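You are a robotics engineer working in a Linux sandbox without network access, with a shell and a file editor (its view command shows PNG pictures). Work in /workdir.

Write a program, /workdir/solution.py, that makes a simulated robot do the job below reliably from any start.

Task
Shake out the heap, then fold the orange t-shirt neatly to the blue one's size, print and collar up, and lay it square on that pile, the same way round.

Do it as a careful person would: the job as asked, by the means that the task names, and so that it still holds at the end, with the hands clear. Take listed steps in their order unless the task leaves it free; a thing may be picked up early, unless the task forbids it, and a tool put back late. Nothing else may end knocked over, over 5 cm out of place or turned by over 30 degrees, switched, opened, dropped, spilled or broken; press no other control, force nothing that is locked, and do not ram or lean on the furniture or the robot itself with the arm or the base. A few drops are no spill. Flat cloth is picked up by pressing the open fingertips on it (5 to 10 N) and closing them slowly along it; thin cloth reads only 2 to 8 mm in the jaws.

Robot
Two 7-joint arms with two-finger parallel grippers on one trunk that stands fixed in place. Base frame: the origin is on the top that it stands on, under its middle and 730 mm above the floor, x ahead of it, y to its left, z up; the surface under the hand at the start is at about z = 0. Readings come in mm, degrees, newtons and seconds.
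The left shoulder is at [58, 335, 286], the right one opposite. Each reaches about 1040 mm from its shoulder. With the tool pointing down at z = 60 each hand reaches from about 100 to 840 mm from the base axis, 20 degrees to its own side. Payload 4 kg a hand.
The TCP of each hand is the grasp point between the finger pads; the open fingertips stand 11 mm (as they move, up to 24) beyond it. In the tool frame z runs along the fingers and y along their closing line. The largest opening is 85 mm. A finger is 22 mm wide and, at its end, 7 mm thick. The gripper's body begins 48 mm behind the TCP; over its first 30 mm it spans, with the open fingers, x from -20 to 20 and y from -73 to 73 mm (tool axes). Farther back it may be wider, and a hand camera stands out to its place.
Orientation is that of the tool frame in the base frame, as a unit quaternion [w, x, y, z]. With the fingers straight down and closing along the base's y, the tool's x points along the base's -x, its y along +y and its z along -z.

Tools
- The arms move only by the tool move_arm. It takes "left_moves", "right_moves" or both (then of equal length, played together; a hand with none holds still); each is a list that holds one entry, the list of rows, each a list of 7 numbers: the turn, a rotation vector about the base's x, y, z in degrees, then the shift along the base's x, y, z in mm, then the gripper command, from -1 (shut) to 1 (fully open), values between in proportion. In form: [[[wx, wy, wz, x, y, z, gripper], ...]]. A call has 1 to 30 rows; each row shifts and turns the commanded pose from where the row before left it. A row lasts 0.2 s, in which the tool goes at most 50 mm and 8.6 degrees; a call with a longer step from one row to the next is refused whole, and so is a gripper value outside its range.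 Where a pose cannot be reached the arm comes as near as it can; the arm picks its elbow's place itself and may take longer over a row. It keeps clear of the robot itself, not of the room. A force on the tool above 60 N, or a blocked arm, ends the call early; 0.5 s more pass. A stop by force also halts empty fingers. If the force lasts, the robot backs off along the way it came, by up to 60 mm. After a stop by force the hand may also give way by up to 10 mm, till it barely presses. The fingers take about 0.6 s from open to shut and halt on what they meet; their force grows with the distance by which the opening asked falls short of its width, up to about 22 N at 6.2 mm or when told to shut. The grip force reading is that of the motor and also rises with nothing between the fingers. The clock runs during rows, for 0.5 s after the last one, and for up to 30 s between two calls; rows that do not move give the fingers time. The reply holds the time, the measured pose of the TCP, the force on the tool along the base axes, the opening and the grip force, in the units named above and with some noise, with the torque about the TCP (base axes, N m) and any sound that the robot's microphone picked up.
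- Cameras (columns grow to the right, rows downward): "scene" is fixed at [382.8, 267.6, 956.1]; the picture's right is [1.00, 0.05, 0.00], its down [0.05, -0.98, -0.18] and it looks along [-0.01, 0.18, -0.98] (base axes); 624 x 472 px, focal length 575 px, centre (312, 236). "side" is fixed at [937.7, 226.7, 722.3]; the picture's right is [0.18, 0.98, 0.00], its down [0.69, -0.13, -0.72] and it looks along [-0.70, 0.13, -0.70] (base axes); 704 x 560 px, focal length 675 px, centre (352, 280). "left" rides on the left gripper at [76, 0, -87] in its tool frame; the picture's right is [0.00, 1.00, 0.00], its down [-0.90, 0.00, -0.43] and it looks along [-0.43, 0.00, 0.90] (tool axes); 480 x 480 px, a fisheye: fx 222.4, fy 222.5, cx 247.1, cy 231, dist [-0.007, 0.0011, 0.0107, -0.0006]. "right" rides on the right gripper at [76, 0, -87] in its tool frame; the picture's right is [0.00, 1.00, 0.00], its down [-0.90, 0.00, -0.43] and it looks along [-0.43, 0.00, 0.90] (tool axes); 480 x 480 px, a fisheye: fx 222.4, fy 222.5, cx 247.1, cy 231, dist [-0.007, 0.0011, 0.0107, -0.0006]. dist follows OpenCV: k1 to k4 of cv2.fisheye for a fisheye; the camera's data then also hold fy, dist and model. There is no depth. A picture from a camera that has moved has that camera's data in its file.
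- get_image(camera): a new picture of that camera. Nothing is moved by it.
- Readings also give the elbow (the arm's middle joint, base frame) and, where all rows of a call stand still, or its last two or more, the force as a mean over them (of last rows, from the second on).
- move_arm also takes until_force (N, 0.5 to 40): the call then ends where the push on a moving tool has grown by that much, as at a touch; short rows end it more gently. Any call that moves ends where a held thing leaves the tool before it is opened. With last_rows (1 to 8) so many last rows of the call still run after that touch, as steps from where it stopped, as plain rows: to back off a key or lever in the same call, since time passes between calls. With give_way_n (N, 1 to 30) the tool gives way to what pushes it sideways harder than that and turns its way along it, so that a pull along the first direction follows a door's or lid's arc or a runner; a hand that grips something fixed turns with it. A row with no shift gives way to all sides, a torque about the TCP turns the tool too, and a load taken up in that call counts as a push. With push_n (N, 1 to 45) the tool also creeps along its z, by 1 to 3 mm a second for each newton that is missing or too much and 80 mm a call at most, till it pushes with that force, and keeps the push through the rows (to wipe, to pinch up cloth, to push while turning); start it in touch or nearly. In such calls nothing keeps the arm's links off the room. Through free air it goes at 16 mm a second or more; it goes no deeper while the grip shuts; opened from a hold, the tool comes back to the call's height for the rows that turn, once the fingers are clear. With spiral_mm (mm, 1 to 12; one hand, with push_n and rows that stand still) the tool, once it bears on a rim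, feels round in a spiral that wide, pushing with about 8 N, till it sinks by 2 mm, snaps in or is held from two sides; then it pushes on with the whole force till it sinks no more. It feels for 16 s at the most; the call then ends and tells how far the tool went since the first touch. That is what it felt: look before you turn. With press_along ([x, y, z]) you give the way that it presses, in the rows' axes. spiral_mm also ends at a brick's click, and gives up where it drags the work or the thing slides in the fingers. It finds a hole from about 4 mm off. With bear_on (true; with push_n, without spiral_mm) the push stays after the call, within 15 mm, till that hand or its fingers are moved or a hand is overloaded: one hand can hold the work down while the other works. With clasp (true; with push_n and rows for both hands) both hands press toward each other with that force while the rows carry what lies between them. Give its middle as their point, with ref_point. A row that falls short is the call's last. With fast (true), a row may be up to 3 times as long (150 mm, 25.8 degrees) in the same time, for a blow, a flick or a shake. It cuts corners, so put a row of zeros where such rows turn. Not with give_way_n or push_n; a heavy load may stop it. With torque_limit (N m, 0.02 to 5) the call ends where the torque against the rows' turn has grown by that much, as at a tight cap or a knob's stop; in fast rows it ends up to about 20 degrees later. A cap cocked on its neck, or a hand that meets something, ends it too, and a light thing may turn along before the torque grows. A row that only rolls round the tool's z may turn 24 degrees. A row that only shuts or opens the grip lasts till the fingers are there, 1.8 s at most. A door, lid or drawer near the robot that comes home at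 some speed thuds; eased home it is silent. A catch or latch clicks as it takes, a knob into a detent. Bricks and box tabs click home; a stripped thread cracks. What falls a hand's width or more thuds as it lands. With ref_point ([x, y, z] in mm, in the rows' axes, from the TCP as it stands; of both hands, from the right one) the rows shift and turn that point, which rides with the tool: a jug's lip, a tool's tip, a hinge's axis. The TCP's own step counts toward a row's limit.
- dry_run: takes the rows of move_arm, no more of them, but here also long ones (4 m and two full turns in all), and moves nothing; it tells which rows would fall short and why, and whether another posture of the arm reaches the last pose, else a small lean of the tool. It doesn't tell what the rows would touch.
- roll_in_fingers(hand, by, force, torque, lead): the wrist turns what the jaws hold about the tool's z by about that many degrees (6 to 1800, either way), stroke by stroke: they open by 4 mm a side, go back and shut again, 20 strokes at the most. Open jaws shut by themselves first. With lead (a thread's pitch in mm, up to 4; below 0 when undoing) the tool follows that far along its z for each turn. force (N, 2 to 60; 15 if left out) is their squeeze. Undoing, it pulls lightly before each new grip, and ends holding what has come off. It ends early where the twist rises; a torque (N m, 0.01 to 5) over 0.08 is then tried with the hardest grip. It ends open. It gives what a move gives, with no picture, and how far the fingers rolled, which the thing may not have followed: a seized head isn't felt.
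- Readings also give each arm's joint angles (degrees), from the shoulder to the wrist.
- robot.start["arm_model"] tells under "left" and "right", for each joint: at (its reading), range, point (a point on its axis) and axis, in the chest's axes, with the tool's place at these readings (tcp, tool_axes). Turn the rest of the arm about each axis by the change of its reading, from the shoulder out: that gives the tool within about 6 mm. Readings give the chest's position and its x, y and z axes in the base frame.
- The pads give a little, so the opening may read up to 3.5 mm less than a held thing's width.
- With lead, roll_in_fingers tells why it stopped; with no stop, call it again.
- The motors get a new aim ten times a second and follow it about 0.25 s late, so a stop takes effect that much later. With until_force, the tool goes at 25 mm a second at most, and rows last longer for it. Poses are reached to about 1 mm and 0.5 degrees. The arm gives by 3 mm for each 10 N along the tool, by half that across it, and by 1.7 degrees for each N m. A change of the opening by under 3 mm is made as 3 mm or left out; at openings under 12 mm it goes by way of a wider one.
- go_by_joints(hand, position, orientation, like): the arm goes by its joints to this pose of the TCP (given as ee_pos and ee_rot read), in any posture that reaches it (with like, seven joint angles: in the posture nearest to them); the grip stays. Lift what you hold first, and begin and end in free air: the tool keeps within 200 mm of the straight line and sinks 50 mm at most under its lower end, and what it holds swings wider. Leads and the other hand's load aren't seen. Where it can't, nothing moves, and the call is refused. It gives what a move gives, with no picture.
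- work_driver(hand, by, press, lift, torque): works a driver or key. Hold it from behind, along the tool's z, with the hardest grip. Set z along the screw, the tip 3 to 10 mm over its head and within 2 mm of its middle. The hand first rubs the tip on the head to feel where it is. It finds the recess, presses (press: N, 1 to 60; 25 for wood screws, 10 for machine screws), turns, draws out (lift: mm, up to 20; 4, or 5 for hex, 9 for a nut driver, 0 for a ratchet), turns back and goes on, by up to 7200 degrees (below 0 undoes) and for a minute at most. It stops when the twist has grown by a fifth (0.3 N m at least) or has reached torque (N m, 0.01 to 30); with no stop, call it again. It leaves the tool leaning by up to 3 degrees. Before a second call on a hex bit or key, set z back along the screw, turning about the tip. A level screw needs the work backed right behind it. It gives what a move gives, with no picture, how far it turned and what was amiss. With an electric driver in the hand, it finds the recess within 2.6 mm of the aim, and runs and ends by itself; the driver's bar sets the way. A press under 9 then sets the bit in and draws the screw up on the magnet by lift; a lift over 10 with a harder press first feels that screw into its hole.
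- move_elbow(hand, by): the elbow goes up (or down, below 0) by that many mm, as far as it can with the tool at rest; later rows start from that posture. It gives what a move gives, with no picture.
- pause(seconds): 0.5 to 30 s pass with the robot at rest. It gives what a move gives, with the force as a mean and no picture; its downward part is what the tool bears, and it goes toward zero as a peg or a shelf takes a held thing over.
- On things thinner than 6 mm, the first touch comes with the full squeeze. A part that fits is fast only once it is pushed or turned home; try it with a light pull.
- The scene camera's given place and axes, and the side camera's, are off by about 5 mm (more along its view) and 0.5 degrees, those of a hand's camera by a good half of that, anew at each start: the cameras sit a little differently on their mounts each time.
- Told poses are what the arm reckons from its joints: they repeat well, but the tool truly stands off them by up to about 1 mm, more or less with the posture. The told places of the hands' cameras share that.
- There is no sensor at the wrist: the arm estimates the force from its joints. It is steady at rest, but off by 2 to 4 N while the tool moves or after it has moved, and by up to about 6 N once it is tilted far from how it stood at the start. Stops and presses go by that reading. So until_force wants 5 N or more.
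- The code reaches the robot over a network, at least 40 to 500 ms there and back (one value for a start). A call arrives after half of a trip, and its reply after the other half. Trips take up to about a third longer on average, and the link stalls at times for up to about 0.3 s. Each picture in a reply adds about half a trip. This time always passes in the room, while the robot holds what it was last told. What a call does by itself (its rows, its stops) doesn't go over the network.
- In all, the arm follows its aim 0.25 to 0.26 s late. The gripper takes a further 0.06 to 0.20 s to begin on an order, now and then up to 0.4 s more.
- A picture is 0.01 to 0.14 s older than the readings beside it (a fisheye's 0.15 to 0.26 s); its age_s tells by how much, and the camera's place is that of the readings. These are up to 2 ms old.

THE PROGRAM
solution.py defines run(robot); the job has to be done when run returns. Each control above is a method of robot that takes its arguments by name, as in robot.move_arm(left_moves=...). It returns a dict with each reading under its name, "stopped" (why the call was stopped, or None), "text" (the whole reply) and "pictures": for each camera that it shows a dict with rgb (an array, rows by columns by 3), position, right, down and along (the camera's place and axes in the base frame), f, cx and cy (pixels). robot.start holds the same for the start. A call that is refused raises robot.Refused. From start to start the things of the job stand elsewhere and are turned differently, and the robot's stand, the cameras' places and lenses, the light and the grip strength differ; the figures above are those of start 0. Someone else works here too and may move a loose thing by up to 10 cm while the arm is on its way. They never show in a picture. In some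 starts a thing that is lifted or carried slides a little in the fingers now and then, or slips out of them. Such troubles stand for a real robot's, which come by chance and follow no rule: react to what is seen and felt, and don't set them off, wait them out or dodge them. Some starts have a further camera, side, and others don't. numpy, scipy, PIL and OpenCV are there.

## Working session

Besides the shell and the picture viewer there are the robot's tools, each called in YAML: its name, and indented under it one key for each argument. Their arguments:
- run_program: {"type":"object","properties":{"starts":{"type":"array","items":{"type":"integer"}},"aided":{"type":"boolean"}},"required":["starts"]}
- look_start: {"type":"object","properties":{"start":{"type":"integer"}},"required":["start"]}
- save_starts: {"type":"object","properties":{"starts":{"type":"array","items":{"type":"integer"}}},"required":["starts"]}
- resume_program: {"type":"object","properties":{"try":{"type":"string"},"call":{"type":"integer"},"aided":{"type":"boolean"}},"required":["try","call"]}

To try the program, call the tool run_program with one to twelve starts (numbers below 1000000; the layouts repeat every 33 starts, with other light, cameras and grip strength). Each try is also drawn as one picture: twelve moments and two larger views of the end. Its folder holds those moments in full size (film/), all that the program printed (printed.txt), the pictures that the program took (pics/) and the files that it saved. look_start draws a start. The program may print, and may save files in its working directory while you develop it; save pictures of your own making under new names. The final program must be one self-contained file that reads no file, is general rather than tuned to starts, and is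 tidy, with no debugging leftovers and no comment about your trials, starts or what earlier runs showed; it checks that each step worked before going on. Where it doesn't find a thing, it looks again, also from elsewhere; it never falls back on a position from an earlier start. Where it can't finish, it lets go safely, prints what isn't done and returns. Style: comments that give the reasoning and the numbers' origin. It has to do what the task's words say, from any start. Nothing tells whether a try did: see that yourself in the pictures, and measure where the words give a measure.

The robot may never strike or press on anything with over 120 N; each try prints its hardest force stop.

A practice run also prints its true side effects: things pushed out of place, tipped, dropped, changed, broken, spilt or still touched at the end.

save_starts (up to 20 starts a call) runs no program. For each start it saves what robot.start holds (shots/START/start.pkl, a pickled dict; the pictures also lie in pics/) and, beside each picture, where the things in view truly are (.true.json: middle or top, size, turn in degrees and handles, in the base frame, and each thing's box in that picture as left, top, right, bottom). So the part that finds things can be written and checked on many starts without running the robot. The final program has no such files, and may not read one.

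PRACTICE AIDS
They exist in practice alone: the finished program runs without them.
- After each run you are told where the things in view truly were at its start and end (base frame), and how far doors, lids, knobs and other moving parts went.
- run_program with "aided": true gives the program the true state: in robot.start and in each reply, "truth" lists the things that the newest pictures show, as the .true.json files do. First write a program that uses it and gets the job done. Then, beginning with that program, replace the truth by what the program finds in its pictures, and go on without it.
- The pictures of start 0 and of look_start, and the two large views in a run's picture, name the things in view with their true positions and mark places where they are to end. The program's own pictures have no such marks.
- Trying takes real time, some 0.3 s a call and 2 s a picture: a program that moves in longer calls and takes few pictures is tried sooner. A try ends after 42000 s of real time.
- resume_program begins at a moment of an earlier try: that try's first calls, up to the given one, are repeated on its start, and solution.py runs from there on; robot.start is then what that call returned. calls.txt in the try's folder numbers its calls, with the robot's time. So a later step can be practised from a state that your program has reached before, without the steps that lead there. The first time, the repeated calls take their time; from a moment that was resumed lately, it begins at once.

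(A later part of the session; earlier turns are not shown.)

```bash
cd /workdir; cat src/f_job.py
```

```text
# ---------------------------------------------------------------- the job

# How far the shirt hangs under the fingertips when held by one tip, by both sleeves, by the hem.
HANG_BY_TIP, HANG_BY_SLEEVES, HANG_BY_HEM = 480.0, 305.0, SHIRT_LENGTH - BITE
SLEEVE_SPAN = 2 * (CUFF_TOP[0] - 5)
ONE_HANDED = 5.0
TIME_LIMIT = 1200.0


class Job:
    def __init__(self, robot):
        self.arms = Arms(robot)
        self.scene = Scene(robot, self.arms)
        self.shirt_at = MIDDLE
        self.pile = None
        # Where pinches have missed and where the collar has been laid; the same step there would end the same.
        self.missed = self.laid = np.empty((0, 2))

    # ------------------------------------------------------------ gripping and letting go

    def touch_down(self, plan):
        """Play a plan up to its touch; returns how much higher than planned each hand is."""
        arms, hands = self.arms, np.flatnonzero(pinching_hands(plan))
        near, touch = plan[:, TOUCH].copy(), plan[:, TOUCH]
        near[hands, Z] += PILE_TOP + 6  # from here on slowly, in case the pile was pushed under the hand
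        arms.must_follow(arms.approach(track(plan[:, HOVER], near)), (TRAVEL, TRAVEL, 30), fast=True)
        if max(map(arms.twisted, hands)) > 70:  # such an arm would run into its joints' ends later on
            arms.must_follow(plan[:, [HOVER]])
            for hand in hands:
                arms.settle(hand, altered(plan[hand, HOVER], z=200))
            arms.must_follow(track(plan[:, HOVER], near), 30)
        idle = [arms.read(hand, "ft_force")[Z] for hand in (0, 1)]
        for _ in range(2):  # the force is only estimated, so a first stop may be a false one
            if arms.follow(track(touch), 5, until_force=14) or (arms.aim - touch)[hands, Z].max() < 12:
                break
        for _ in range(5):
            # Each hand ends where its force says, whatever the cloth under it turned out to be.
            goal = arms.aim.copy()
            for hand in hands:
                force = arms.read(hand, "ft_force")[Z] - idle[hand]
                above = goal[hand, Z] - touch[hand, Z]
                goal[hand, Z] += -min(above, 8) if force < 3 and above > 2 else (force - PRESS) * GIVE
            if np.abs(goal - arms.aim).max() < 1.3:
                break
            arms.must_follow(track(goal), 4)
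        if (goal - touch)[hands, Z].max() > 16:
            raise Setback("the fingers came down on something else than the shirt")
        return (goal[:, Z] - touch[:, Z]).clip(-4, None)

    def pinch(self, plan):
        """Play a plan up to its shut jaws, and check that they hold cloth."""
        self.missed = np.vstack([self.missed, plan[pinching_hands(plan), TOUCH, XY]])
        higher = self.touch_down(plan)
        self.arms.must_follow(track(altered(plan[:, SHUT], z=plan[:, SHUT, Z] + higher)), 3.5)
        self.check_grip()
        self.missed = self.missed[:0]

    def check_grip(self):
        if not all(self.arms.holds(hand) for hand in (0, 1) if self.arms.aim[hand, WIDTH] == 0):
            raise Setback("the fingers hold no cloth")

    def carry(self, plan, stride=48, fast=False):
        self.arms.must_follow(plan, stride, fast)
        self.check_grip()

    def release(self, plan):
        """Play the three steps that follow the last hold in every track."""
        if not self.arms.follow(plan[:, -3:], (3, 10, 40)):
            self.let_go()

    def shake(self, way):
        top = self.arms.aim
        low = top.copy()
        low[top[:, WIDTH] == 0, XYZ] += [*(30 * way), -100]
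        self.carry(track(low, top, top, low, top, top), 110, fast=True)

    def stretch(self, span):
        """Draw the hands apart till the cloth is taut or they are that far apart."""
        arms = self.arms
        line = arms.aim[0, XY] - arms.aim[1, XY]
        apart = np.array([unit(line), -unit(line)])
        if span > length(line) + 6:
            if not arms.follow(track(altered(arms.aim, shift=apart * (span - length(line)) / 2)), 5, until_force=6):
                arms.follow(track(altered(arms.aim, shift=-apart * 6)))
            self.check_grip()

    def slide(self, plans, routes, cost):
        """Slide the shirt by the easiest of plans [hands, route]; returns where its route ends."""
        plan, (_, route) = self.arms.easiest(plans, cost)
        plan[:, CARRY:-1, Z] += self.touch_down(plan)[:, None]
        self.arms.must_follow(plan[:, CARRY:], [20] * (len(routes[route]) - 1) + [45])
        self.shirt_at = routes[route, -1, XY]
        return routes[route, -1]

    def let_go(self):
        """Put down whatever is held on the free table, open the jaws and raise the hands."""
        arms = self.arms
        holding = [hand for hand in (0, 1) if arms.holds(hand) and arms.aim[hand, Z] > 150]
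        with contextlib.suppress(NoRoom):
            if len(holding) == 1:
                arms.follow(self.trail_plan(holding[0])[0][:, 1:-3])
            elif holding:
                (spot, *_), _ = self.scene.sites(150 * toward(np.arange(0, 360, 45)), 1)
                over = altered(arms.aim, shift=spot - arms.aim[:, XY].mean(0))
                arms.follow(track(over, pose(over[:, XY], BOARD_TOP + 20, over[:, HEADING])))
        if holding:
            self.shirt_at = arms.aim[holding, XY].mean(0)
        with contextlib.suppress(NoRoom):
            free = altered(arms.aim, z=arms.aim[:, Z] + 12, width=JAWS)
            arms.follow(track(free, altered(free, z=np.maximum(free[:, Z], 160))), (3, 40))

    # ------------------------------------------------------------ shaking out

    def trail_plan(self, hand):
        """A plan that lays the cloth in one hand out in a line whose far end the other hand reaches."""
        def plans_at(ends, ways):
            heading = azimuth(hand, ends) + wrap(bearing(ways) + 90 - azimuth(hand, ends), 180)
            own = track(*lay_poses(self.arms.aim[hand], heading, ends, ways, HANG_BY_TIP, wipe=10))
            # The far end comes to lie up to 50 mm to either side.
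            tips = [placed((side, -HANG_BY_TIP - 10), ends, ways) for side in (-50, 50)]
            second = np.stack([both(hand, own[:, -4:-3], track(*pinch_poses(tip, ways))) for tip in tips])
            girth = 50 * right_of(ways)[:, None]
            cost = self.arms.rated(second)[1].clip(0, 40).mean(0) / 2 + 1 + ways[:, 1] * (1 if hand else -1)
            return (both(hand, own, PARKED[1 - hand])[None],
                    cost + self.scene.snagging(own[:, 1:3, XY] - girth, own[:, 1:3, XY] + girth))

        shape = covering([(0, 0), (70, -300), (50, -HANG_BY_TIP - 30), (-50, -HANG_BY_TIP - 30), (-70, -300)])
        return self.scene.best_site(shape, np.where(shape[:, 1] < -200, 20, 0), plans_at)

    def lift_off_pile(self, mask):
        """Take the shirt where both fingers stand on top of the pile, so that they don't push it."""
        middle = MAP_XY.reshape(-1, 2)[depth_inside(mask & self.scene.blue).argmax()]
        ways = toward(np.arange(0, 180, 30))
        self.pinch(self.arms.easiest(alone(track(*pinch_poses(middle - 12 * ways, ways, 1, ground=PILE_TOP + 3))))[0])
        self.carry(track(altered(self.arms.aim, z=PARKED[:, Z])))
        self.let_go()

    def trail_out(self, tips, outward, cost=0.0):
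        """Lift the cloth by one of its tips, shake it and trail it out.

        Returns the hand, which still holds, and the cloth's far tip with its outward direction.
        """
        cost = cost + self.scene.crowding((tips + 15 * outward)[:, None], 10)
        cost = cost + 6 * (length(tips[:, None] - self.missed) < 40).sum(-1)
        reach = np.array([length(tips - shoulder[XY]) / 1000 for shoulder in SHOULDERS])
        plan, (hand, _, _) = self.arms.easiest(alone(tip_tracks(tips, outward)), cost + SKEW_COSTS[:, None] + reach[:, None])
        self.pinch(plan)
        plan, way = self.trail_plan(hand)
        self.carry(plan[:, :2], 60, fast=True)
        self.shake(way)
        self.carry(plan[:, 2:-3])
        held = self.arms.aim[hand, XY]
        self.shirt_at = held - way * HANG_BY_TIP / 2
        views = self.scene.look(held - way * 0.8 * HANG_BY_TIP, [1 - hand])
        mask = agreed(views, "orange", CLOTH_EDGE, self.scene.table)
        if area(mask) < 80 ** 2:
            raise Setback("the shirt is not where it was trailed out")
        tips, outward, _ = Cloth(views, mask, CLOTH_EDGE).tips()
        far = length(tips - held).argmax()
        return hand, tips[far], outward[far]

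    def lay_out(self, plan, way, span):
        """Pinch, lift the cloth in both hands, stretch and shake it, and lay it down."""
        self.pinch(plan)
        line = unit(plan[0, HANGING, XY] - plan[1, HANGING, XY])
        apart = np.array([[line], [-line]]) / 2

        def as_held(steps):
            spans = [length(q[0, XY] - q[1, XY]) for q in (self.arms.aim, plan[:, HANGING])]
            return altered(steps, shift=apart * min(spans[0] - spans[1], 0))

        self.carry(np.concatenate([plan[:, [LIFTED]], as_held(plan[:, [HANGING]])], 1), 60, fast=True)
        self.stretch(span)
        self.shake(way)
        rest = as_held(plan[:, TOUCHDOWN:])
        self.shirt_at = rest[:, [0, -4], XY].mean((0, 1))
        self.carry(rest[:, :-3], (40, 36, 22))
        self.release(rest)

    def spread(self, pinches, cost):
        """Stretch the shirt between two far corners and lay it down; returns them and the way it was laid."""
        grips = pinches[self.arms.easiest(pinches, cost)[1]]

        def plans_at(ends, ways):
            lines = right_of(ways) * np.where(ways[:, :1] > 0, -1, 1)
            plans = pair_plans(grips, ends, ways, lines, SLEEVE_SPAN, HANG_BY_SLEEVES, wipe=10)
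            hems = ends - ways * (HANG_BY_SLEEVES + 10)
            second = both(0, *(track(*pinch_poses(hems + side * lines * HEM_CORNER[0], ways)) for side in (1, -1)))
            hanging = plans[:, :, HANGING:TOUCHDOWN + 1, XY]
            return plans[None], self.arms.rated(second)[1] + self.scene.snagging(hanging[:, 0], hanging[:, 1])

        top = SLEEVE_SPAN / 2
        shape = covering([(top, 0), (ARMPIT[0], -80), (HEM_CORNER[0], -HANG_BY_SLEEVES - 30),
                          (-HEM_CORNER[0], -HANG_BY_SLEEVES - 30), (-ARMPIT[0], -80), (-top, 0)])
        plan, way = self.scene.best_site(shape, np.where(shape[:, 1] < -200, 15, 0), plans_at)
        self.lay_out(plan, way, SLEEVE_SPAN + 40)
        return plan[:, LAID, XY], way

    def spread_heap(self, cloth):
        """Find two far corners of the cloth by trailing it out, and spread it by them."""
        tips, outward, bluntness = cloth.tips()
        hand, tip, outward = self.trail_out(tips, outward, 60 * bluntness - 50 * length(tips - cloth.centre) / length(tips - cloth.centre).max())
        # From a sleeve or a hem corner the far tip is 470 mm or more away.
        if length(tip - self.arms.aim[hand, XY]) < 440:
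            self.let_go()
            hand, tip, outward = self.trail_out(tip[None], outward[None])
        return self.spread(both(hand, self.arms.aim[hand], tip_tracks(tip, outward)), SKEW_COSTS)

    def spread_again(self, cloth, held, way):
        """Held by a sleeve and a hem corner, the shirt trails its other sleeve farthest.

        That sleeve lies nearer to the hem corner, so the farther of the two is the first sleeve.
        """
        tips, outward, _ = cloth.tips()
        trailing = (tips @ way).argmin()
        first = length(tips - held[length(held - tips[trailing]).argmax()]).argmin()
        one, other = (tip_tracks(tips[k], outward[k]) for k in sorted((trailing, first), key=lambda k: -tips[k, 1]))
        crossed = np.array([0, 1])[:, None, None]
        return self.spread(either_way(one[:, None], other), np.add.outer(SKEW_COSTS, SKEW_COSTS) + crossed)

    def least_strain(self, plans, extra=0.0):
        """The strain of the easiest of plans [choice, site] at each site."""
        return (self.arms.rated(plans[..., KEY_STEPS, :])[1] + self.cramped(plans) + extra).min(0)

    def side_strain(self, origins, axes, side):
        hem, cuff = (flap_track(origins, axes, side, self.pile.size[0] / 2, point, point)
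                     for point in ((HEM_CORNER[0] + 10, 10), CUFF_TOP))
        in_turn = np.maximum(self.least_strain(alone(hem)), self.least_strain(alone(cuff)))
        return np.minimum(self.least_strain(either_way(hem, cuff)), in_turn + ONE_HANDED)

    def folding_strain(self, origins, axes):
        """How awkward the three folds are for shirts that lie at these places.

        The stiffer the folds have made the shirt, the better it slides to where
        there is room; so the strain of the later ones counts less.
        """
        def eased(cost, scale):
            return scale * np.log1p(cost / scale)

        first, second = np.sort([self.side_strain(origins, axes, side) for side in (1, -1)], 0)
        width, packet_length = self.pile.size
        last = self.least_strain(cross_fold_plans(origins + axes * SHIRT_LENGTH, -axes, width / 2, packet_length))
        return eased(2 * first, 25) + eased(second, 3) + eased(last, 3)

    def lay_by_hem(self, cloth, corners, inward):
        """Take the hem by its corners and lay the shirt flat, print down, where it can be folded."""
        pinches = either_way(hem_track(*corners, inward), hem_track(*corners[::-1], inward))
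        if (self.arms.rated(pinches)[1] + self.cramped(pinches)).min() > MOST_STRAIN - 2:
            cloth.origin, cloth.axis = corners.mean(0), inward
            self.make_room(cloth, pinches)
            return None, None
        # The same face stays up if each hand keeps to its side of the shirt's axis.
        sides = np.sign((pinches[:, 0, SHUT, XY] - pinches[:, 1, SHUT, XY]) @ right_of(inward)) * (-1 if cloth.print_up else 1)
        span = 2 * (HEM_CORNER[0] - CORNER_INSET)

        def plans_at(origins, axes):
            plans = [pair_plans(grips, origins + axes * BITE, -axes, side * right_of(axes), span, HANG_BY_HEM, wipe)
                     for wipe in (WIPE, 15) for grips, side in zip(pinches, sides)]
            hanging = [placed([(side * CUFF_LOW[0], SHIRT_LENGTH + DRAG)], origins[:, None], axes[:, None]) for side in (1, -1)]
            cost = self.folding_strain(origins, axes) + self.scene.snagging(*hanging)
            cost = cost + excess(80 - length((origins + axes * SHIRT_LENGTH)[:, None] - self.laid), 0, 30).sum(-1)
            if not cloth.print_up:  # it may only be covered, and then the hem has to be taken once more
                ends = [placed((side * (HEM_CORNER[0] + 5), -15), origins, axes) for side in (1, -1)]
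                again = either_way(hem_track(*ends, axes), hem_track(*ends[::-1], axes))
                cost = cost + (self.arms.rated(again)[1].min(0) - 4).clip(0, 8)
            return np.array(plans), np.add.outer((0, 0, 5, 5), cost)

        shape = covering(SHIRT)
        margin = np.interp(np.abs(shape[:, 0]), (ARMPIT[0], CUFF_LOW[0], CUFF_TOP[0]), (20, -10, -50))
        plan, axis = self.scene.best_site(shape, margin, plans_at)
        self.laid = np.vstack([self.laid, plan[:, LAID, XY].mean(0) + axis * HANG_BY_HEM])
        self.lay_out(plan, -axis, length(plan[0, HANGING, XY] - plan[1, HANGING, XY]))
        return None, axis

    def shake_out(self):
        """Work on the shirt till it has been laid flat with its print down."""
        held = collar_way = None
        hem_lays = 0
        while self.arms.reading["time"] < TIME_LIMIT:
            cloth = self.scene.find_cloth(self.shirt_at)
            self.shirt_at = cloth.centre
            self.pile = self.pile or self.scene.pile or self.scene.find_pile()
            if cloth.flat() and not cloth.print_up and collar_way is not None:
                return cloth
            if area(cloth.mask & self.scene.blue) > 0.4 * area(cloth.mask):
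                self.lift_off_pile(cloth.mask)
                continue
            # The steps that the cloth offers, the most useful first. A tangle that three
            # layings by the hem have not undone sits in the hem itself.
            steps = [(self.lay_by_hem, cloth, *hem) for hem in cloth.hems()[:1] if hem_lays < 3 or cloth.flat() and hem_lays < 6]
            if held is not None and not steps:
                steps.append((self.spread_again, cloth, held, collar_way))
            for step, *arguments in steps + [(self.spread_heap, cloth)]:
                before = self.arms.reading
                try:
                    held, collar_way = step(*arguments)
                    hem_lays = hem_lays + (0.5 if collar_way is None else 1) if step == self.lay_by_hem else 0
                    break
                except NoRoom:
                    if self.arms.reading is not before or step == self.spread_heap:
                        raise
        raise Stuck("the shirt is not folded, and the time is up")

    # ------------------------------------------------------------ folding

    def cramped(self, plans):
        """A cost for plans that pinch at the table's very edge or against a thing on it."""
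        return (self.scene.crowding(plans[..., [TOUCH], XY], 35) * pinching_hands(plans)).max(-1)

    def make_room(self, cloth, plans, cost=0.0):
        """Slide the shirt, as little as will do, to where the arms can play one of the plans."""
        middle = (0, SHIRT_LENGTH / 2)
        start = np.r_[placed(middle, cloth.origin, cloth.axis), bearing(cloth.axis)]
        shape = local(resampled(outline(cloth.mask), 25), start[XY], cloth.axis)

        def routes_to(origins, axes):
            moves = np.c_[origins - start[XY], wrap(bearing(axes) - start[2])]
            return start + moves[:, None] * np.linspace(0, 1, 5)[:, None]

        def effort(routes):
            return length((routes[:, -1] - start) / (40, 40, 12))

        def cost_at(origins, axes):
            routes = routes_to(origins, axes)
            moved = moved_plans(plans, start, routes[:, -1])
            ease = self.arms.rated(moved)[1] + self.cramped(moved)
            ease = (ease + 4 * np.maximum(ease - MOST_STRAIN / 2, 0) + cost).reshape(len(moved), -1).min(1)
            blocked = excess(self.scene.least_room(shape, start) - self.scene.room_along(shape, routes), 0, 2)
            return ease + blocked + effort(routes)

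        shifts = np.vstack([[0, 0], *(radius * toward(np.arange(0, 360, 45)) for radius in (50, 120, 220))])
        goals = np.empty((0, 5))
        for turns in ((0, -25, 25, -55, 55, -90, 90), (-130, 130, -170, 170)):
            origins, axes, crowding = self.scene.good_sites(shape, 15, cost_at, start[XY] + np.tile(shifts, (len(turns), 1)),
                                                            toward(start[2] + np.repeat(turns, len(shifts))))
            goals = np.vstack([goals, np.c_[origins, axes, cost_at(origins, axes) + crowding]])
            if goals[:, 4].min() < 2 * MOST_STRAIN:
                break
        origins, axes, costs = goals[:, :2], goals[:, 2:4], goals[:, 4]
        if costs.min() > 6 * MOST_STRAIN or effort(routes_to(origins, axes))[costs.argmin()] < 0.2:
            raise NoRoom("the table has no place for the next step")
        # Under one hand the cloth buckles much sooner, so two take it as much of the way as they can.
        shares = np.array([1, 0.7, 0.4])
        routes = np.concatenate([start + share * (routes_to(origins, axes) - start) for share in shares])
        slides = np.concatenate([either_way(*(slide_track(routes, 3, (0, along)) for along in (-110, 110))),
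                                 alone(slide_track(routes, 3))])
        left_to_one = np.maximum.outer((0, 0, 1, 1), 1 - shares) + np.outer((0, 0, 1, 1), 1 - shares)
        costs = costs + 3 * left_to_one[..., None] * effort(routes_to(origins, axes))
        goal = self.slide(slides, routes, (costs + 4 * (shares < 1)[:, None]).reshape(len(slides), -1))
        cloth.axis = toward(goal[2])
        cloth.origin = goal[XY] - placed(middle, 0, cloth.axis)

    def make_fold(self, cloth, plans, cost=0.0):
        """Make the easiest of the folds, or else make room for it; tells whether it was made."""
        if (self.arms.rated(plans)[1] + self.cramped(plans)).min() > MOST_STRAIN:
            self.make_room(cloth, plans, cost)
            return False
        plan, _ = self.arms.easiest(plans, cost + self.cramped(plans))
        self.pinch(plan)
        self.carry(plan[:, CARRY:-3], 24)
        self.release(plan)
        return True

    def fold_side(self, cloth, side, first):
        """Fold in whatever lies beyond the pile's width, and keep the cloth's patch, origin and axis up to date."""
        crease = self.pile.size[0] / 2
        hem_home = None
        for _ in range(6):
            cells = local(MAP_XY[cloth.mask], cloth.origin, cloth.axis) * (side, 1)
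            out, along = cells.T
            hem = (out > crease + 12) & (along < 100)
            # With the hem still out, a folded sleeve leaves the side lying aslant.
            sleeve = (out > crease + (50 if hem.any() else 25)) & (along > ARMPIT[1] - 20)
            points = []
            if sleeve.any():
                tip = along[sleeve & (out > out[sleeve].max() - 25)].mean()
                points.append(2 * [(np.percentile(out[np.abs(along - tip) < 10], 99.5), tip)])
            if hem.any():
                corner = along[hem][(out - along)[hem].argmax()] + CORNER_INSET
                point = (np.percentile(out[np.abs(along - corner) < 10], 99.5), corner)
                hem_home = hem_home or point
                points.append([point, hem_home])
            if not points:
                return
            tracks = [flap_track(cloth.origin, cloth.axis, side, crease, *pair) for pair in points]
            plans = np.concatenate([alone(tracks[0]), *(either_way(tracks[0], other) for other in tracks[1:])])
            self.make_fold(cloth, plans, ONE_HANDED * (np.arange(len(plans)) < 2))
            _, cloth.mask = self.scene.find_orange(self.shirt_at, 2 * CLOTH_EDGE)
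            unfolded = (np.abs(SHIRT_RIM[:, 0]) < crease - 15) | (ON_BODY & (SHIRT_RIM[:, 0] * side < 0) & first)
            cloth.origin, cloth.axis = matched(cloth.origin, cloth.axis, cKDTree(outline(cloth.mask)), unfolded)
        raise Setback("a side does not stay folded")

    def fold(self, cloth):
        """Fold the flat shirt to the pile's size, which brings the print up."""
        freer = min((1, -1), key=lambda side: self.side_strain(cloth.origin, cloth.axis, side))
        for side in (freer, -freer):
            self.fold_side(cloth, side, side == freer)
        for _ in range(7):
            strip = Box(cloth.mask, cloth.axis)
            cloth.origin, cloth.axis = strip.point(0, -0.5), strip.axis
            (shoulders, width), (hem, _) = strip.section(0.38), strip.section(-0.38)
            inward = unit(hem - shoulders)
            plans = cross_fold_plans(shoulders - inward * 0.12 * strip.size[1], inward, np.clip(width / 2, 80, 100), self.pile.size[1])
            if self.make_fold(cloth, plans):
                self.shirt_at = strip.point(0, -0.25)
                return
            _, cloth.mask = self.scene.find_orange(self.shirt_at, 2 * CLOTH_EDGE)
        raise Setback("the arms have no room for the last fold")

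    # ------------------------------------------------------------ stacking

    def find_packet(self, ground=0.0):
        """The folded shirt, which has to be neat."""
        z = ground + 3 * CLOTH_EDGE
        views, mask = self.scene.find_orange(self.shirt_at, z)
        packet = find_folded(views, "orange", z, mask)
        if not packet or packet.sticks_out > 15 or np.abs(packet.size - self.pile.size).max() > 25:
            raise Setback("the shirt is not folded neatly")
        return packet

    def slide_packet(self, packet):
        """Slide the packet to where both hands can take it, or as far toward that as one hand can."""
        shape, start = resampled(packet.shape(), 25), np.r_[packet.centre, bearing(packet.axis)]

        def cost_at(centres, axes):
            effort = length(np.c_[centres - packet.centre, angle_between(axes, packet.axis)] / (100, 100, 40))
            return effort + 2 * self.least_strain(stack_plans(centres, axes, packet.size, self.pile, TOUCHDOWNS[0]))

        centres, axes, crowding = self.scene.good_sites(shape, 60, cost_at, *self.scene.sites(shape, 3, 60))
        routes, cost = self.scene.routes(shape, start, np.c_[centres, bearing(axes)], cost_at(centres, axes) + crowding)
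        self.slide(alone(slide_track(routes, PACKET_LAYERS - 1)), routes, cost)

    def lay_on_pile(self, plan):
        self.pinch(plan)
        self.carry(plan[:, CARRY:-7], 30)
        # A brisk turn at the pile's far edge swings the fold outward just as it comes down.
        self.carry(plan[:, -7:-3], (45, 40, 20, 14))
        self.release(plan)
        self.shirt_at = self.pile.centre

    def misfit(self, packet):
        """How far the packet's corners lie from the pile's edges."""
        return np.abs(local(packet.corners(), self.pile.centre, self.pile.axis) - self.pile.shape()).max()

    def stack(self):
        for most_strain in np.linspace(9, 2 * MOST_STRAIN, 5):
            packet = self.find_packet()
            self.pile = self.scene.find_pile()
            plans = np.array([stack_plans(packet.centre, packet.axis, packet.size, self.pile, touchdown)
                              for touchdown in TOUCHDOWNS])
            with contextlib.suppress(NoRoom):
                plan, _ = self.arms.easiest(plans, TOUCHDOWNS.max(1, keepdims=True) / 12 + STACK_LEANS[:, 2] / 8)
                if strain(plan[:, :CARRY], self.arms.obstacles) + self.cramped(plan) < most_strain:
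                    break
            self.slide_packet(packet)
        else:
            raise Setback("the hands have no room to take the folded shirt")
        self.lay_on_pile(plan)
        if self.misfit(self.find_packet(PILE_TOP)) > 23:
            raise Setback("the folded shirt does not lie square on the pile")

    def finish(self):
        self.shirt_at = self.scene.survey()
        while True:
            try:
                self.fold(self.shake_out())
                return self.stack()
            except Setback as setback:
                print(f"Starting over: {setback}.")
                self.let_go()


def run(robot):
    job = Job(robot)
    try:
        job.finish()
    except Stuck as reason:
        job.let_go()
        print(f"Not done: {reason}.")
```

```bash
cd /workdir; cat src/c_arms.py
```

```text
# ---------------------------------------------------------------- a model of the arms

# From robot.start["arm_model"]; the shut fingertips stand 24 mm beyond the TCP.
SHOULDERS = np.array([[60.0, 330.0, 286.0], [60.0, -330.0, 286.0]])
UPPER_ARM, FOREARM, TIP = 421.0, 314.0, 24.3
WRIST_TO_TIP = 309.5 + TIP
# The elbow's range keeps the wrist 243 to 735 mm from the shoulder, and the wrist bends
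# by 117 degrees at most; these leave a margin.
NEAREST, FARTHEST, MOST_BEND = 275.0, 712.0, 104.0
# Nearer than this to the upright through the shoulder, the wrist makes the elbow swing round.
OVERHEAD = 60.0

# A pose is 7 numbers: the place of the shut fingertips, the bearing of the tool's x
# (the camera's side), the lean of the fingers from straight down as a vector, the opening.
XY, XYZ, Z, HEADING, LEAN, WIDTH = slice(0, 2), slice(0, 3), 2, 3, slice(4, 6), 6
UPRIGHT = np.zeros(2)


def pose(xy, z, heading, lean=UPRIGHT, width=0.0):
    xy = np.asarray(xy, float)
    parts = xy[..., 0], xy[..., 1], z, heading, lean[..., 0], lean[..., 1], width
    return np.stack(np.broadcast_arrays(*parts), -1)


def altered(q, z=None, width=None, shift=UPRIGHT):
    return pose(q[..., XY] + shift, q[..., Z] if z is None else z, q[..., HEADING], q[..., LEAN],
                q[..., WIDTH] if width is None else width)


def track(*poses):
    """One hand's poses in a row; leading axes number alternatives."""
    return np.stack(np.broadcast_arrays(*poses), -2)


HOVER, TOUCH, SHUT, CARRY = 0, 1, 2, 3  # the steps that a pinching hand's track begins with

# Open jaws stand this wide: enough to gather a grip of cloth, and slim beside the other hand.
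JAWS = 45.0
# An idle hand waits ahead of its own shoulder and outward, higher than the hands start.
PARKED = np.array([pose((400, 490), 360, 25, width=JAWS), pose((400, -490), 360, -25, width=JAWS)])


def orientation(q):
    flat = q.reshape(-1, 7)
    lean = Rotation.from_rotvec(np.c_[right_of(flat[:, LEAN]), np.zeros(len(flat))], degrees=True)
    return lean * Rotation.from_euler("xz", np.c_[np.full(len(flat), 180), flat[:, HEADING]], degrees=True)


def finger_axis(q):
    tilt = np.radians(length(q[..., LEAN]))[..., None]
    return np.concatenate([unit(q[..., LEAN]) * np.sin(tilt), -np.cos(tilt)], -1)


def azimuth(hand, xy):
    return bearing(xy - SHOULDERS[hand, XY])


def angle_between(a, b):
    return np.degrees(np.arccos(dot(unit(a), unit(b)).clip(-1, 1)))


def raised_elbow(hand, wrist):
    line = wrist - SHOULDERS[hand]
    span = length(line).clip(150, UPPER_ARM + FOREARM - 1)[..., None]
    line = unit(line)
    along = (span ** 2 + UPPER_ARM ** 2 - FOREARM ** 2) / (2 * span)
    up = unit([0, 0, 1] - line * line[..., 2:])
    return SHOULDERS[hand] + along * line + np.sqrt(UPPER_ARM ** 2 - along ** 2) * up


def within_reach(hand, q, line=None):
    """The pose with the fingers leant, along a line if given, just so far that elbow and wrist stay in range."""
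    q = q.copy()
    outward = unit(q[..., XY] - SHOULDERS[hand, XY])
    line = outward if line is None else line * np.sign(dot(line, outward))[..., None]
    for _ in range(8):
        fingers = finger_axis(q)
        wrist = q[..., XYZ] - WRIST_TO_TIP * fingers
        span = length(wrist - SHOULDERS[hand])
        bend = angle_between(wrist - raised_elbow(hand, wrist), fingers)
        ahead = dot(wrist[..., XY] - SHOULDERS[hand, XY], outward)
        easing = np.minimum(0.6 * (bend - MOST_BEND), np.degrees((ahead - OVERHEAD) / WRIST_TO_TIP)).clip(0)
        more = np.degrees((span - span.clip(NEAREST, FARTHEST)) / WRIST_TO_TIP) + easing
        q[..., LEAN] += line * more.clip(-12, 12)[..., None]
    return q


def posture(hand, q):
    """Tool axes, wrist and elbow of an arm that holds its elbow up."""
    axes = orientation(q).as_matrix().reshape(q.shape[:-1] + (3, 3))
    wrist = q[..., XYZ] - WRIST_TO_TIP * axes[..., 2]
    return axes, wrist, raised_elbow(hand, wrist)


# An arm as a chain of balls: four on the upper arm, two on the forearm, then those of the hand as
# (x, y and z from the wrist, share of the opening added to y, radius): its body, two cameras, two fingers.
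HAND_BALLS = np.array([(0, 0, 0, 0, 58), (0, 0, 80, 0, 48), (0, 0, 160, 0, 48), (0, 0, 220, 0, 42),
                       (76, 0, 222, 0, 28), (-50, 0, 150, 0, 35)]
                      + [(0, side * y, z, side * share, radius) for side in (1, -1)
                         for y, z, share, radius in ((42, 238, 0.06, 25), (15, 281, 0.5, 19), (1, 322, 0.5, 12))])
BALL_RADII = np.r_[55, 55, 55, 65, 50, 50, HAND_BALLS[:, 4]]
UPPER, LOWER, HAND = slice(0, 3), slice(3, None), slice(7, None)
# The two arms' columns and the camera post between them.
FIXED_BALLS = np.array([[x, y, z, 50] for x, y, _ in SHOULDERS for z in range(30, 300, 64)]
                       + [[0, 0, 30, 48]] + [[0, 0, z, 28] for z in range(90, 900, 60)], float)


def shortening(width):
    """The fingers swing on links of 57 mm, so open ones end higher than shut ones."""
    return 57 - np.sqrt(57 ** 2 - (width / 2 - 5.5) ** 2)


def balls(hand, axes, wrist, elbow, width):
    shoulder = SHOULDERS[hand]
    arm = np.stack([shoulder + (elbow - shoulder) * k for k in (0.25, 0.5, 0.75, 1)]
                   + [elbow + (wrist - elbow) * k for k in (1 / 3, 2 / 3)], -2)
    share, width = HAND_BALLS[:, 3], width[..., None]
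    parts = HAND_BALLS[:, XYZ] + np.stack([0 * share * width, share * width, -2 * np.abs(share) * shortening(width)], -1)
    return np.concatenate([arm, wrist[..., None, :] + parts @ np.swapaxes(axes, -1, -2)], -2).astype(np.float32)


def gap(a, radii_a, b, radii_b):
    b = b.astype(np.float32)
    squared = dot(a, a)[..., :, None] + dot(b, b)[..., None, :] - 2 * a @ np.swapaxes(b, -1, -2)
    return (np.sqrt(np.abs(squared)) - np.add.outer(radii_a, radii_b).astype(np.float32)).min((-1, -2))


def clearance(body, obstacles):
    """The gap between an arm's balls and things given as (map of the distance from it, its height)."""
    return np.min([np.full(body.shape[:-1], 999.0)] + [
        np.hypot(lookup(distance, body[..., XY]).clip(0), (body[..., Z] - top).clip(0)) - BALL_RADII
        for distance, top in obstacles], (0, -1))


MOST_STRAIN = 12


def strain(plans, obstacles):
    """How awkward plans [..., hand, step, pose] are: under 1 is easy, over MOST_STRAIN is not tried."""
    between = [plans[..., :-1, :] + np.diff(plans, axis=-2) * k for k in (1 / 3, 2 / 3)]
    plans = np.concatenate([plans] + between, -2)
    cost, bodies = 0, []
    for hand in (0, 1):
        asked = plans[..., hand, :, :]
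        q = within_reach(hand, asked)
        axes, wrist, elbow = posture(hand, q)
        body = balls(hand, axes, wrist, elbow, q[..., WIDTH])
        span = length(wrist - SHOULDERS[hand])
        bend = angle_between(wrist - elbow, axes[..., 2])
        ahead = dot(wrist[..., XY] - SHOULDERS[hand, XY], toward(azimuth(hand, q[..., XY])))
        hinge = np.cross(axes[..., 2], wrist - elbow)
        roll = q[..., HEADING] - azimuth(hand, q[..., XY])
        roll += wrap(np.degrees(np.arctan2(-dot(hinge, axes[..., 0]), dot(hinge, axes[..., 1]))) - roll)
        # Leant along their closing line, open fingers don't both reach the table.
        pinching = (q[..., Z] < 8) * (q[..., WIDTH] > 40)
        uneven = np.abs(dot(q[..., LEAN] - asked[..., LEAN], axes[..., XY, 1])) * pinching
        lean = length(q[..., LEAN])
        cost = (cost + excess(span, FARTHEST + 3, 5) + excess(-span, 3 - NEAREST, 8) + excess(OVERHEAD - ahead, -50, 20)
                + excess(bend, MOST_BEND + 1, 3) + excess(-bend, -22, 14)  # a straight wrist is singular
                + excess(np.abs(roll), 145, 8) + excess(np.abs(roll), 60, 300)  # joint 7 ends at 175
                + excess(lean, 0, 35) + excess(lean * pinching, 20, 6) + excess(uneven, 0, 1.5)
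                + excess(-gap(body[..., LOWER, :], BALL_RADII[LOWER], FIXED_BALLS[:, XYZ], FIXED_BALLS[:, 3]), -40, 7.5)
                + excess(-gap(body[..., HAND, :], BALL_RADII[HAND], body[..., UPPER, :], BALL_RADII[UPPER]), -30, 11)
                + excess(-clearance(body, obstacles), -8, 2.3))
        bodies.append(body)
    cost = cost + excess(-gap(bodies[0], BALL_RADII, bodies[1], BALL_RADII), -70, 15)
    return 0.85 * cost.max(-1) + 0.15 * cost.mean(-1)


def both(hand, own, other):
    """Plans from the track of one hand and that of the other."""
    pair = np.broadcast_arrays(own, other)
    return np.stack(pair[::-1] if hand else pair, -3)


def either_way(first, second):
    """Plans with each hand on either track."""
    return np.stack([both(0, first, second), both(1, first, second)])


def alone(own):
    """Plans with either hand on the track and the other one parked."""
    return np.stack([both(hand, own, PARKED[1 - hand]) for hand in (0, 1)])


def pinching_hands(plans):
    """Which hands of plans [..., hand, step, pose] begin by coming down on the cloth."""
    return plans[..., HOVER, Z] - plans[..., :SHUT, Z].min(-1) > 50


def wrist_choices(plans):
    """Four versions of each plan, and which of them are distinct.

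    The jaws work the same half a turn on, so a pinching hand has a choice of its two mildest rolls.
    Where it has to lean, it does so about its closing line, so that both fingers touch down.
    """
    plans, free = plans.copy(), pinching_hands(plans)
    flips = np.zeros((2,) + plans.shape)
    for hand in (0, 1):
        own = plans[..., hand, :, :][free[..., hand]]
        if len(own):
            touch = own[:, TOUCH]
            lean = within_reach(hand, touch, toward(touch[:, HEADING]))[:, LEAN] - touch[:, LEAN]
            lean = unit(lean) * length(lean).clip(0, 45)[:, None]
            own[:, :CARRY, LEAN] += lean[:, None]
            own[:, :CARRY, Z] += corner_drop(lean)[:, None]
            roll = own[..., HEADING] - azimuth(hand, own[..., XY])
            middle = (roll.max(-1) + roll.min(-1))[:, None] / 2
            own[..., HEADING] += wrap(middle, 180) - middle
            plans[..., hand, :, :][free[..., hand]] = own
            flips[hand][..., hand, :, HEADING][free[..., hand]] = -np.copysign(180, wrap(middle, 180))
    return (np.stack([plans, plans + flips[0], plans + flips[1], plans + flips[0] + flips[1]]),
            np.stack([np.ones_like(free[..., 0]), free[..., 0], free[..., 1], free.all(-1)]))


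def corner_drop(lean):
    """How much lower than its middle a leant fingertip's corner is; the tip's flat is 14 mm wide."""
    return 7 * np.radians(length(lean))


# ---------------------------------------------------------------- moving

TRAVEL = 85  # mm a row for empty hands in free air


class Arms:
    """Turns poses into rows and keeps track of what was last commanded."""

    def __init__(self, robot):
        self.robot = robot
        self.reading = robot.start
        self.obstacles = []
        self.aim = np.array([self.measured(hand) for hand in (0, 1)])

    def read(self, hand, name):
        return np.array(self.reading[f"{HANDS[hand]}_{name}"], float)

    def joint_sense(self, hand):
        """The arms are mirrored: joints 1 and 7 of the left one count clockwise."""
        return 1 if hand else -1

    def measured(self, hand):
        turn = Rotation.from_quat(np.roll(self.read(hand, "ee_rot"), -1))
        axis = turn.apply([0, 0, 1])
        tip = self.read(hand, "ee_pos") + TIP * axis
        lean = unit(axis[XY]) * angle_between(axis, np.array([0, 0, -1.0]))
        upright = Rotation.from_rotvec([*right_of(-lean), 0], degrees=True) * turn
        about = azimuth(hand, tip[XY]) + self.joint_sense(hand) * self.read(hand, "joint angles")[6]
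        heading = about + wrap(bearing(upright.apply([1, 0, 0])) - about)
        return pose(tip[XY], tip[Z], heading, lean, min(self.read(hand, "opening"), 85.0))

    def body(self, hand):
        q = self.measured(hand)
        return balls(hand, *posture(hand, q)[:2], self.read(hand, "elbow"), q[WIDTH])

    def approaches(self, goals):
        """Ways from here to goals [..., hand, pose]: straight, and with empty hands swinging apart to turn."""
        here = np.broadcast_to(self.aim, goals.shape)
        halfway = (here + goals) / 2
        apart = pose((goals[..., XY] + PARKED[:, XY]) / 2, PARKED[:, Z], goals[..., HEADING], goals[..., LEAN], goals[..., WIDTH])
        return np.stack([track(here, via, goals) for via in (halfway, np.where(here[..., [WIDTH]] > 0, apart, halfway))])

    def rated(self, plans, from_here=False):
        """Plans [..., hand, step, pose] with the best rolls of the wrists, and their strain."""
        def rate(some):
            cost = strain(some, self.obstacles)
            fair = cost < 4 * MOST_STRAIN
            if from_here and fair.any():
                cost[fair] = np.maximum(cost[fair], strain(self.approaches(some[fair, :, 0]), self.obstacles).min(0))
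            return cost

        choices, distinct = wrist_choices(plans)
        tried = choices[distinct]
        cost = np.full(distinct.shape, np.inf)
        cost[distinct] = np.concatenate([rate(tried[k:k + 100]) for k in range(0, len(tried), 100)])
        return np.take_along_axis(choices, cost.argmin(0)[None, ..., None, None, None], 0)[0], cost.min(0)

    def approach(self, plan):
        """The plan with the easier way to its first step put before it."""
        ways = self.approaches(plan[:, 0])
        return np.concatenate([ways[(strain(ways, self.obstacles) + (0, 1)).argmin()][:, 1:2], plan], 1)

    def easiest(self, plans, extra=0.0):
        """The safe plan with the least strain plus extra cost, and its index."""
        plans, cost = self.rated(plans, from_here=True)
        # A posture that is awkward already must not keep the arms from leaving it.
        limit = max(MOST_STRAIN, strain(track(self.aim), self.obstacles) + 4)
        if cost.min() > limit:
            raise NoRoom("the arms have no room for the next step")
        best = np.unravel_index(np.where(cost > limit, np.inf, cost + extra).argmin(), cost.shape)
        return plans[best], best

    def holds(self, hand):
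        """Empty jaws shut to 0.0 mm; a single layer of the shirt reads over 1 mm."""
        return self.aim[hand, WIDTH] == 0 and self.read(hand, "opening") > 0.6

    def steps(self, start, goal, stride, turn):
        """Poses [step, hand] from start to goal, at most a stride and a turn apart."""
        def at(shares):
            line = start + (goal - start) * shares[:, None, None]
            return np.stack([within_reach(hand, line[:, hand]) for hand in (0, 1)], 1)

        shares = np.linspace(0, 1, 61)
        change = np.diff(at(shares), axis=0)
        swing = np.hypot(change[..., HEADING], length(change[..., LEAN]))
        effort = np.r_[0, np.cumsum(np.maximum(length(change[..., XYZ]) / stride, swing / turn).max(1) + 1e-9)]
        count = max(1, int(np.ceil(effort[-1] - 1e-3)))
        return at(np.interp(np.linspace(0, effort[-1], count + 1)[1:], effort, shares))

    def follow(self, plan, stride=48, fast=False, **options):
        """Move through plan [hand, step, pose]; stride is in mm a row, one value or one a step."""
        poses = [self.aim]
        goals = np.swapaxes(plan, 0, 1)
        for start, goal, pace in zip([self.aim, *goals], goals, np.broadcast_to(stride, len(goals))):
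            poses.extend(self.steps(start, goal, pace, 13 if fast else 7.8))
        for hand, way in enumerate(np.swapaxes(poses, 0, 1)):
            gaps = clearance(balls(hand, *posture(hand, way), way[:, WIDTH]), self.obstacles)
            if gaps.min() < min(gaps[0], 0) - 3:
                raise NoRoom("something stands in the hands' way")
        rows, ends = [], []
        for before, after in zip(poses, poses[1:]):
            turn = (orientation(after) * orientation(before).inv()).as_rotvec(degrees=True)
            shift = (after - before)[:, XYZ] - TIP * (finger_axis(after) - finger_axis(before))
            size = max(length(turn).max() / 8.5, length(shift).max() / 49.5) / (3 if fast else 1)
            parts = int(size) + 1
            grip = 5 * np.rint(after[:, WIDTH] / 5) / 42.5 - 1  # the jaws don't follow steps under 3 mm
            rows += [np.c_[turn / parts, shift / parts, grip]] * parts
            ends += [before + (after - before) * (k + 1) / parts for k in range(parts)]
        for first in range(0, len(rows), 30):
            part = np.array(rows[first:first + 30])
            self.reading = self.robot.move_arm(left_moves=[part[:, 0].tolist()], right_moves=[part[:, 1].tolist()],
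                                               fast=fast, **options)
            self.aim = ends[first + len(part) - 1].copy()
            # A pressed hand gives 3 mm for 10 N, so 20 mm off means that the rows weren't played.
            missed = max(length(self.measured(hand)[XYZ] - self.aim[hand, XYZ]) for hand in (0, 1)) > 20
            if self.reading["stopped"] or missed or "out of reach" in self.reading["text"]:
                for hand in (0, 1):
                    self.aim[hand, :WIDTH] = self.measured(hand)[:WIDTH]
                if self.reading["stopped"] or missed or first + 30 < len(rows):
                    return False
        return True

    def must_follow(self, plan, stride=48, fast=False):
        if not self.follow(plan, stride, fast):
            raise Setback(f"a move ended early ({self.reading['stopped'] or 'out of reach'})")

    def twisted(self, hand):
        """How far the joints along the upper arm and the forearm have wound up."""
        joints = np.abs(self.read(hand, "joint angles"))
        return max(joints[2], joints[4] - 30)

    def settle(self, hand, q):
        """Rolling the wrist makes the elbow drift sideways; take up a pose the way strain() expects it."""
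        q = within_reach(hand, q)
        axes, wrist, elbow = posture(hand, q)
        if max(length(self.read(hand, "elbow") - elbow), length((self.aim[hand] - q)[XYZ]), self.twisted(hand)) < 45:
            return
        ahead = azimuth(hand, wrist[XY])
        upper, sense = elbow - SHOULDERS[hand], self.joint_sense(hand)
        like = [sense * ahead, np.degrees(np.arctan2(upper[XY] @ toward(ahead), upper[Z])), 0,
                angle_between(upper, wrist - elbow), 0, angle_between(wrist - elbow, axes[:, 2]),
                sense * (q[HEADING] - ahead)]
        try:
            self.reading = self.robot.go_by_joints(
                hand=HANDS[hand], position=(q[XYZ] - TIP * axes[:, 2]).tolist(),
                orientation=np.roll(orientation(q).as_quat()[0], 1).tolist(), like=[float(a) for a in like])
        except self.robot.Refused:
            return
        self.aim[hand, :WIDTH] = self.measured(hand)[:WIDTH]
```

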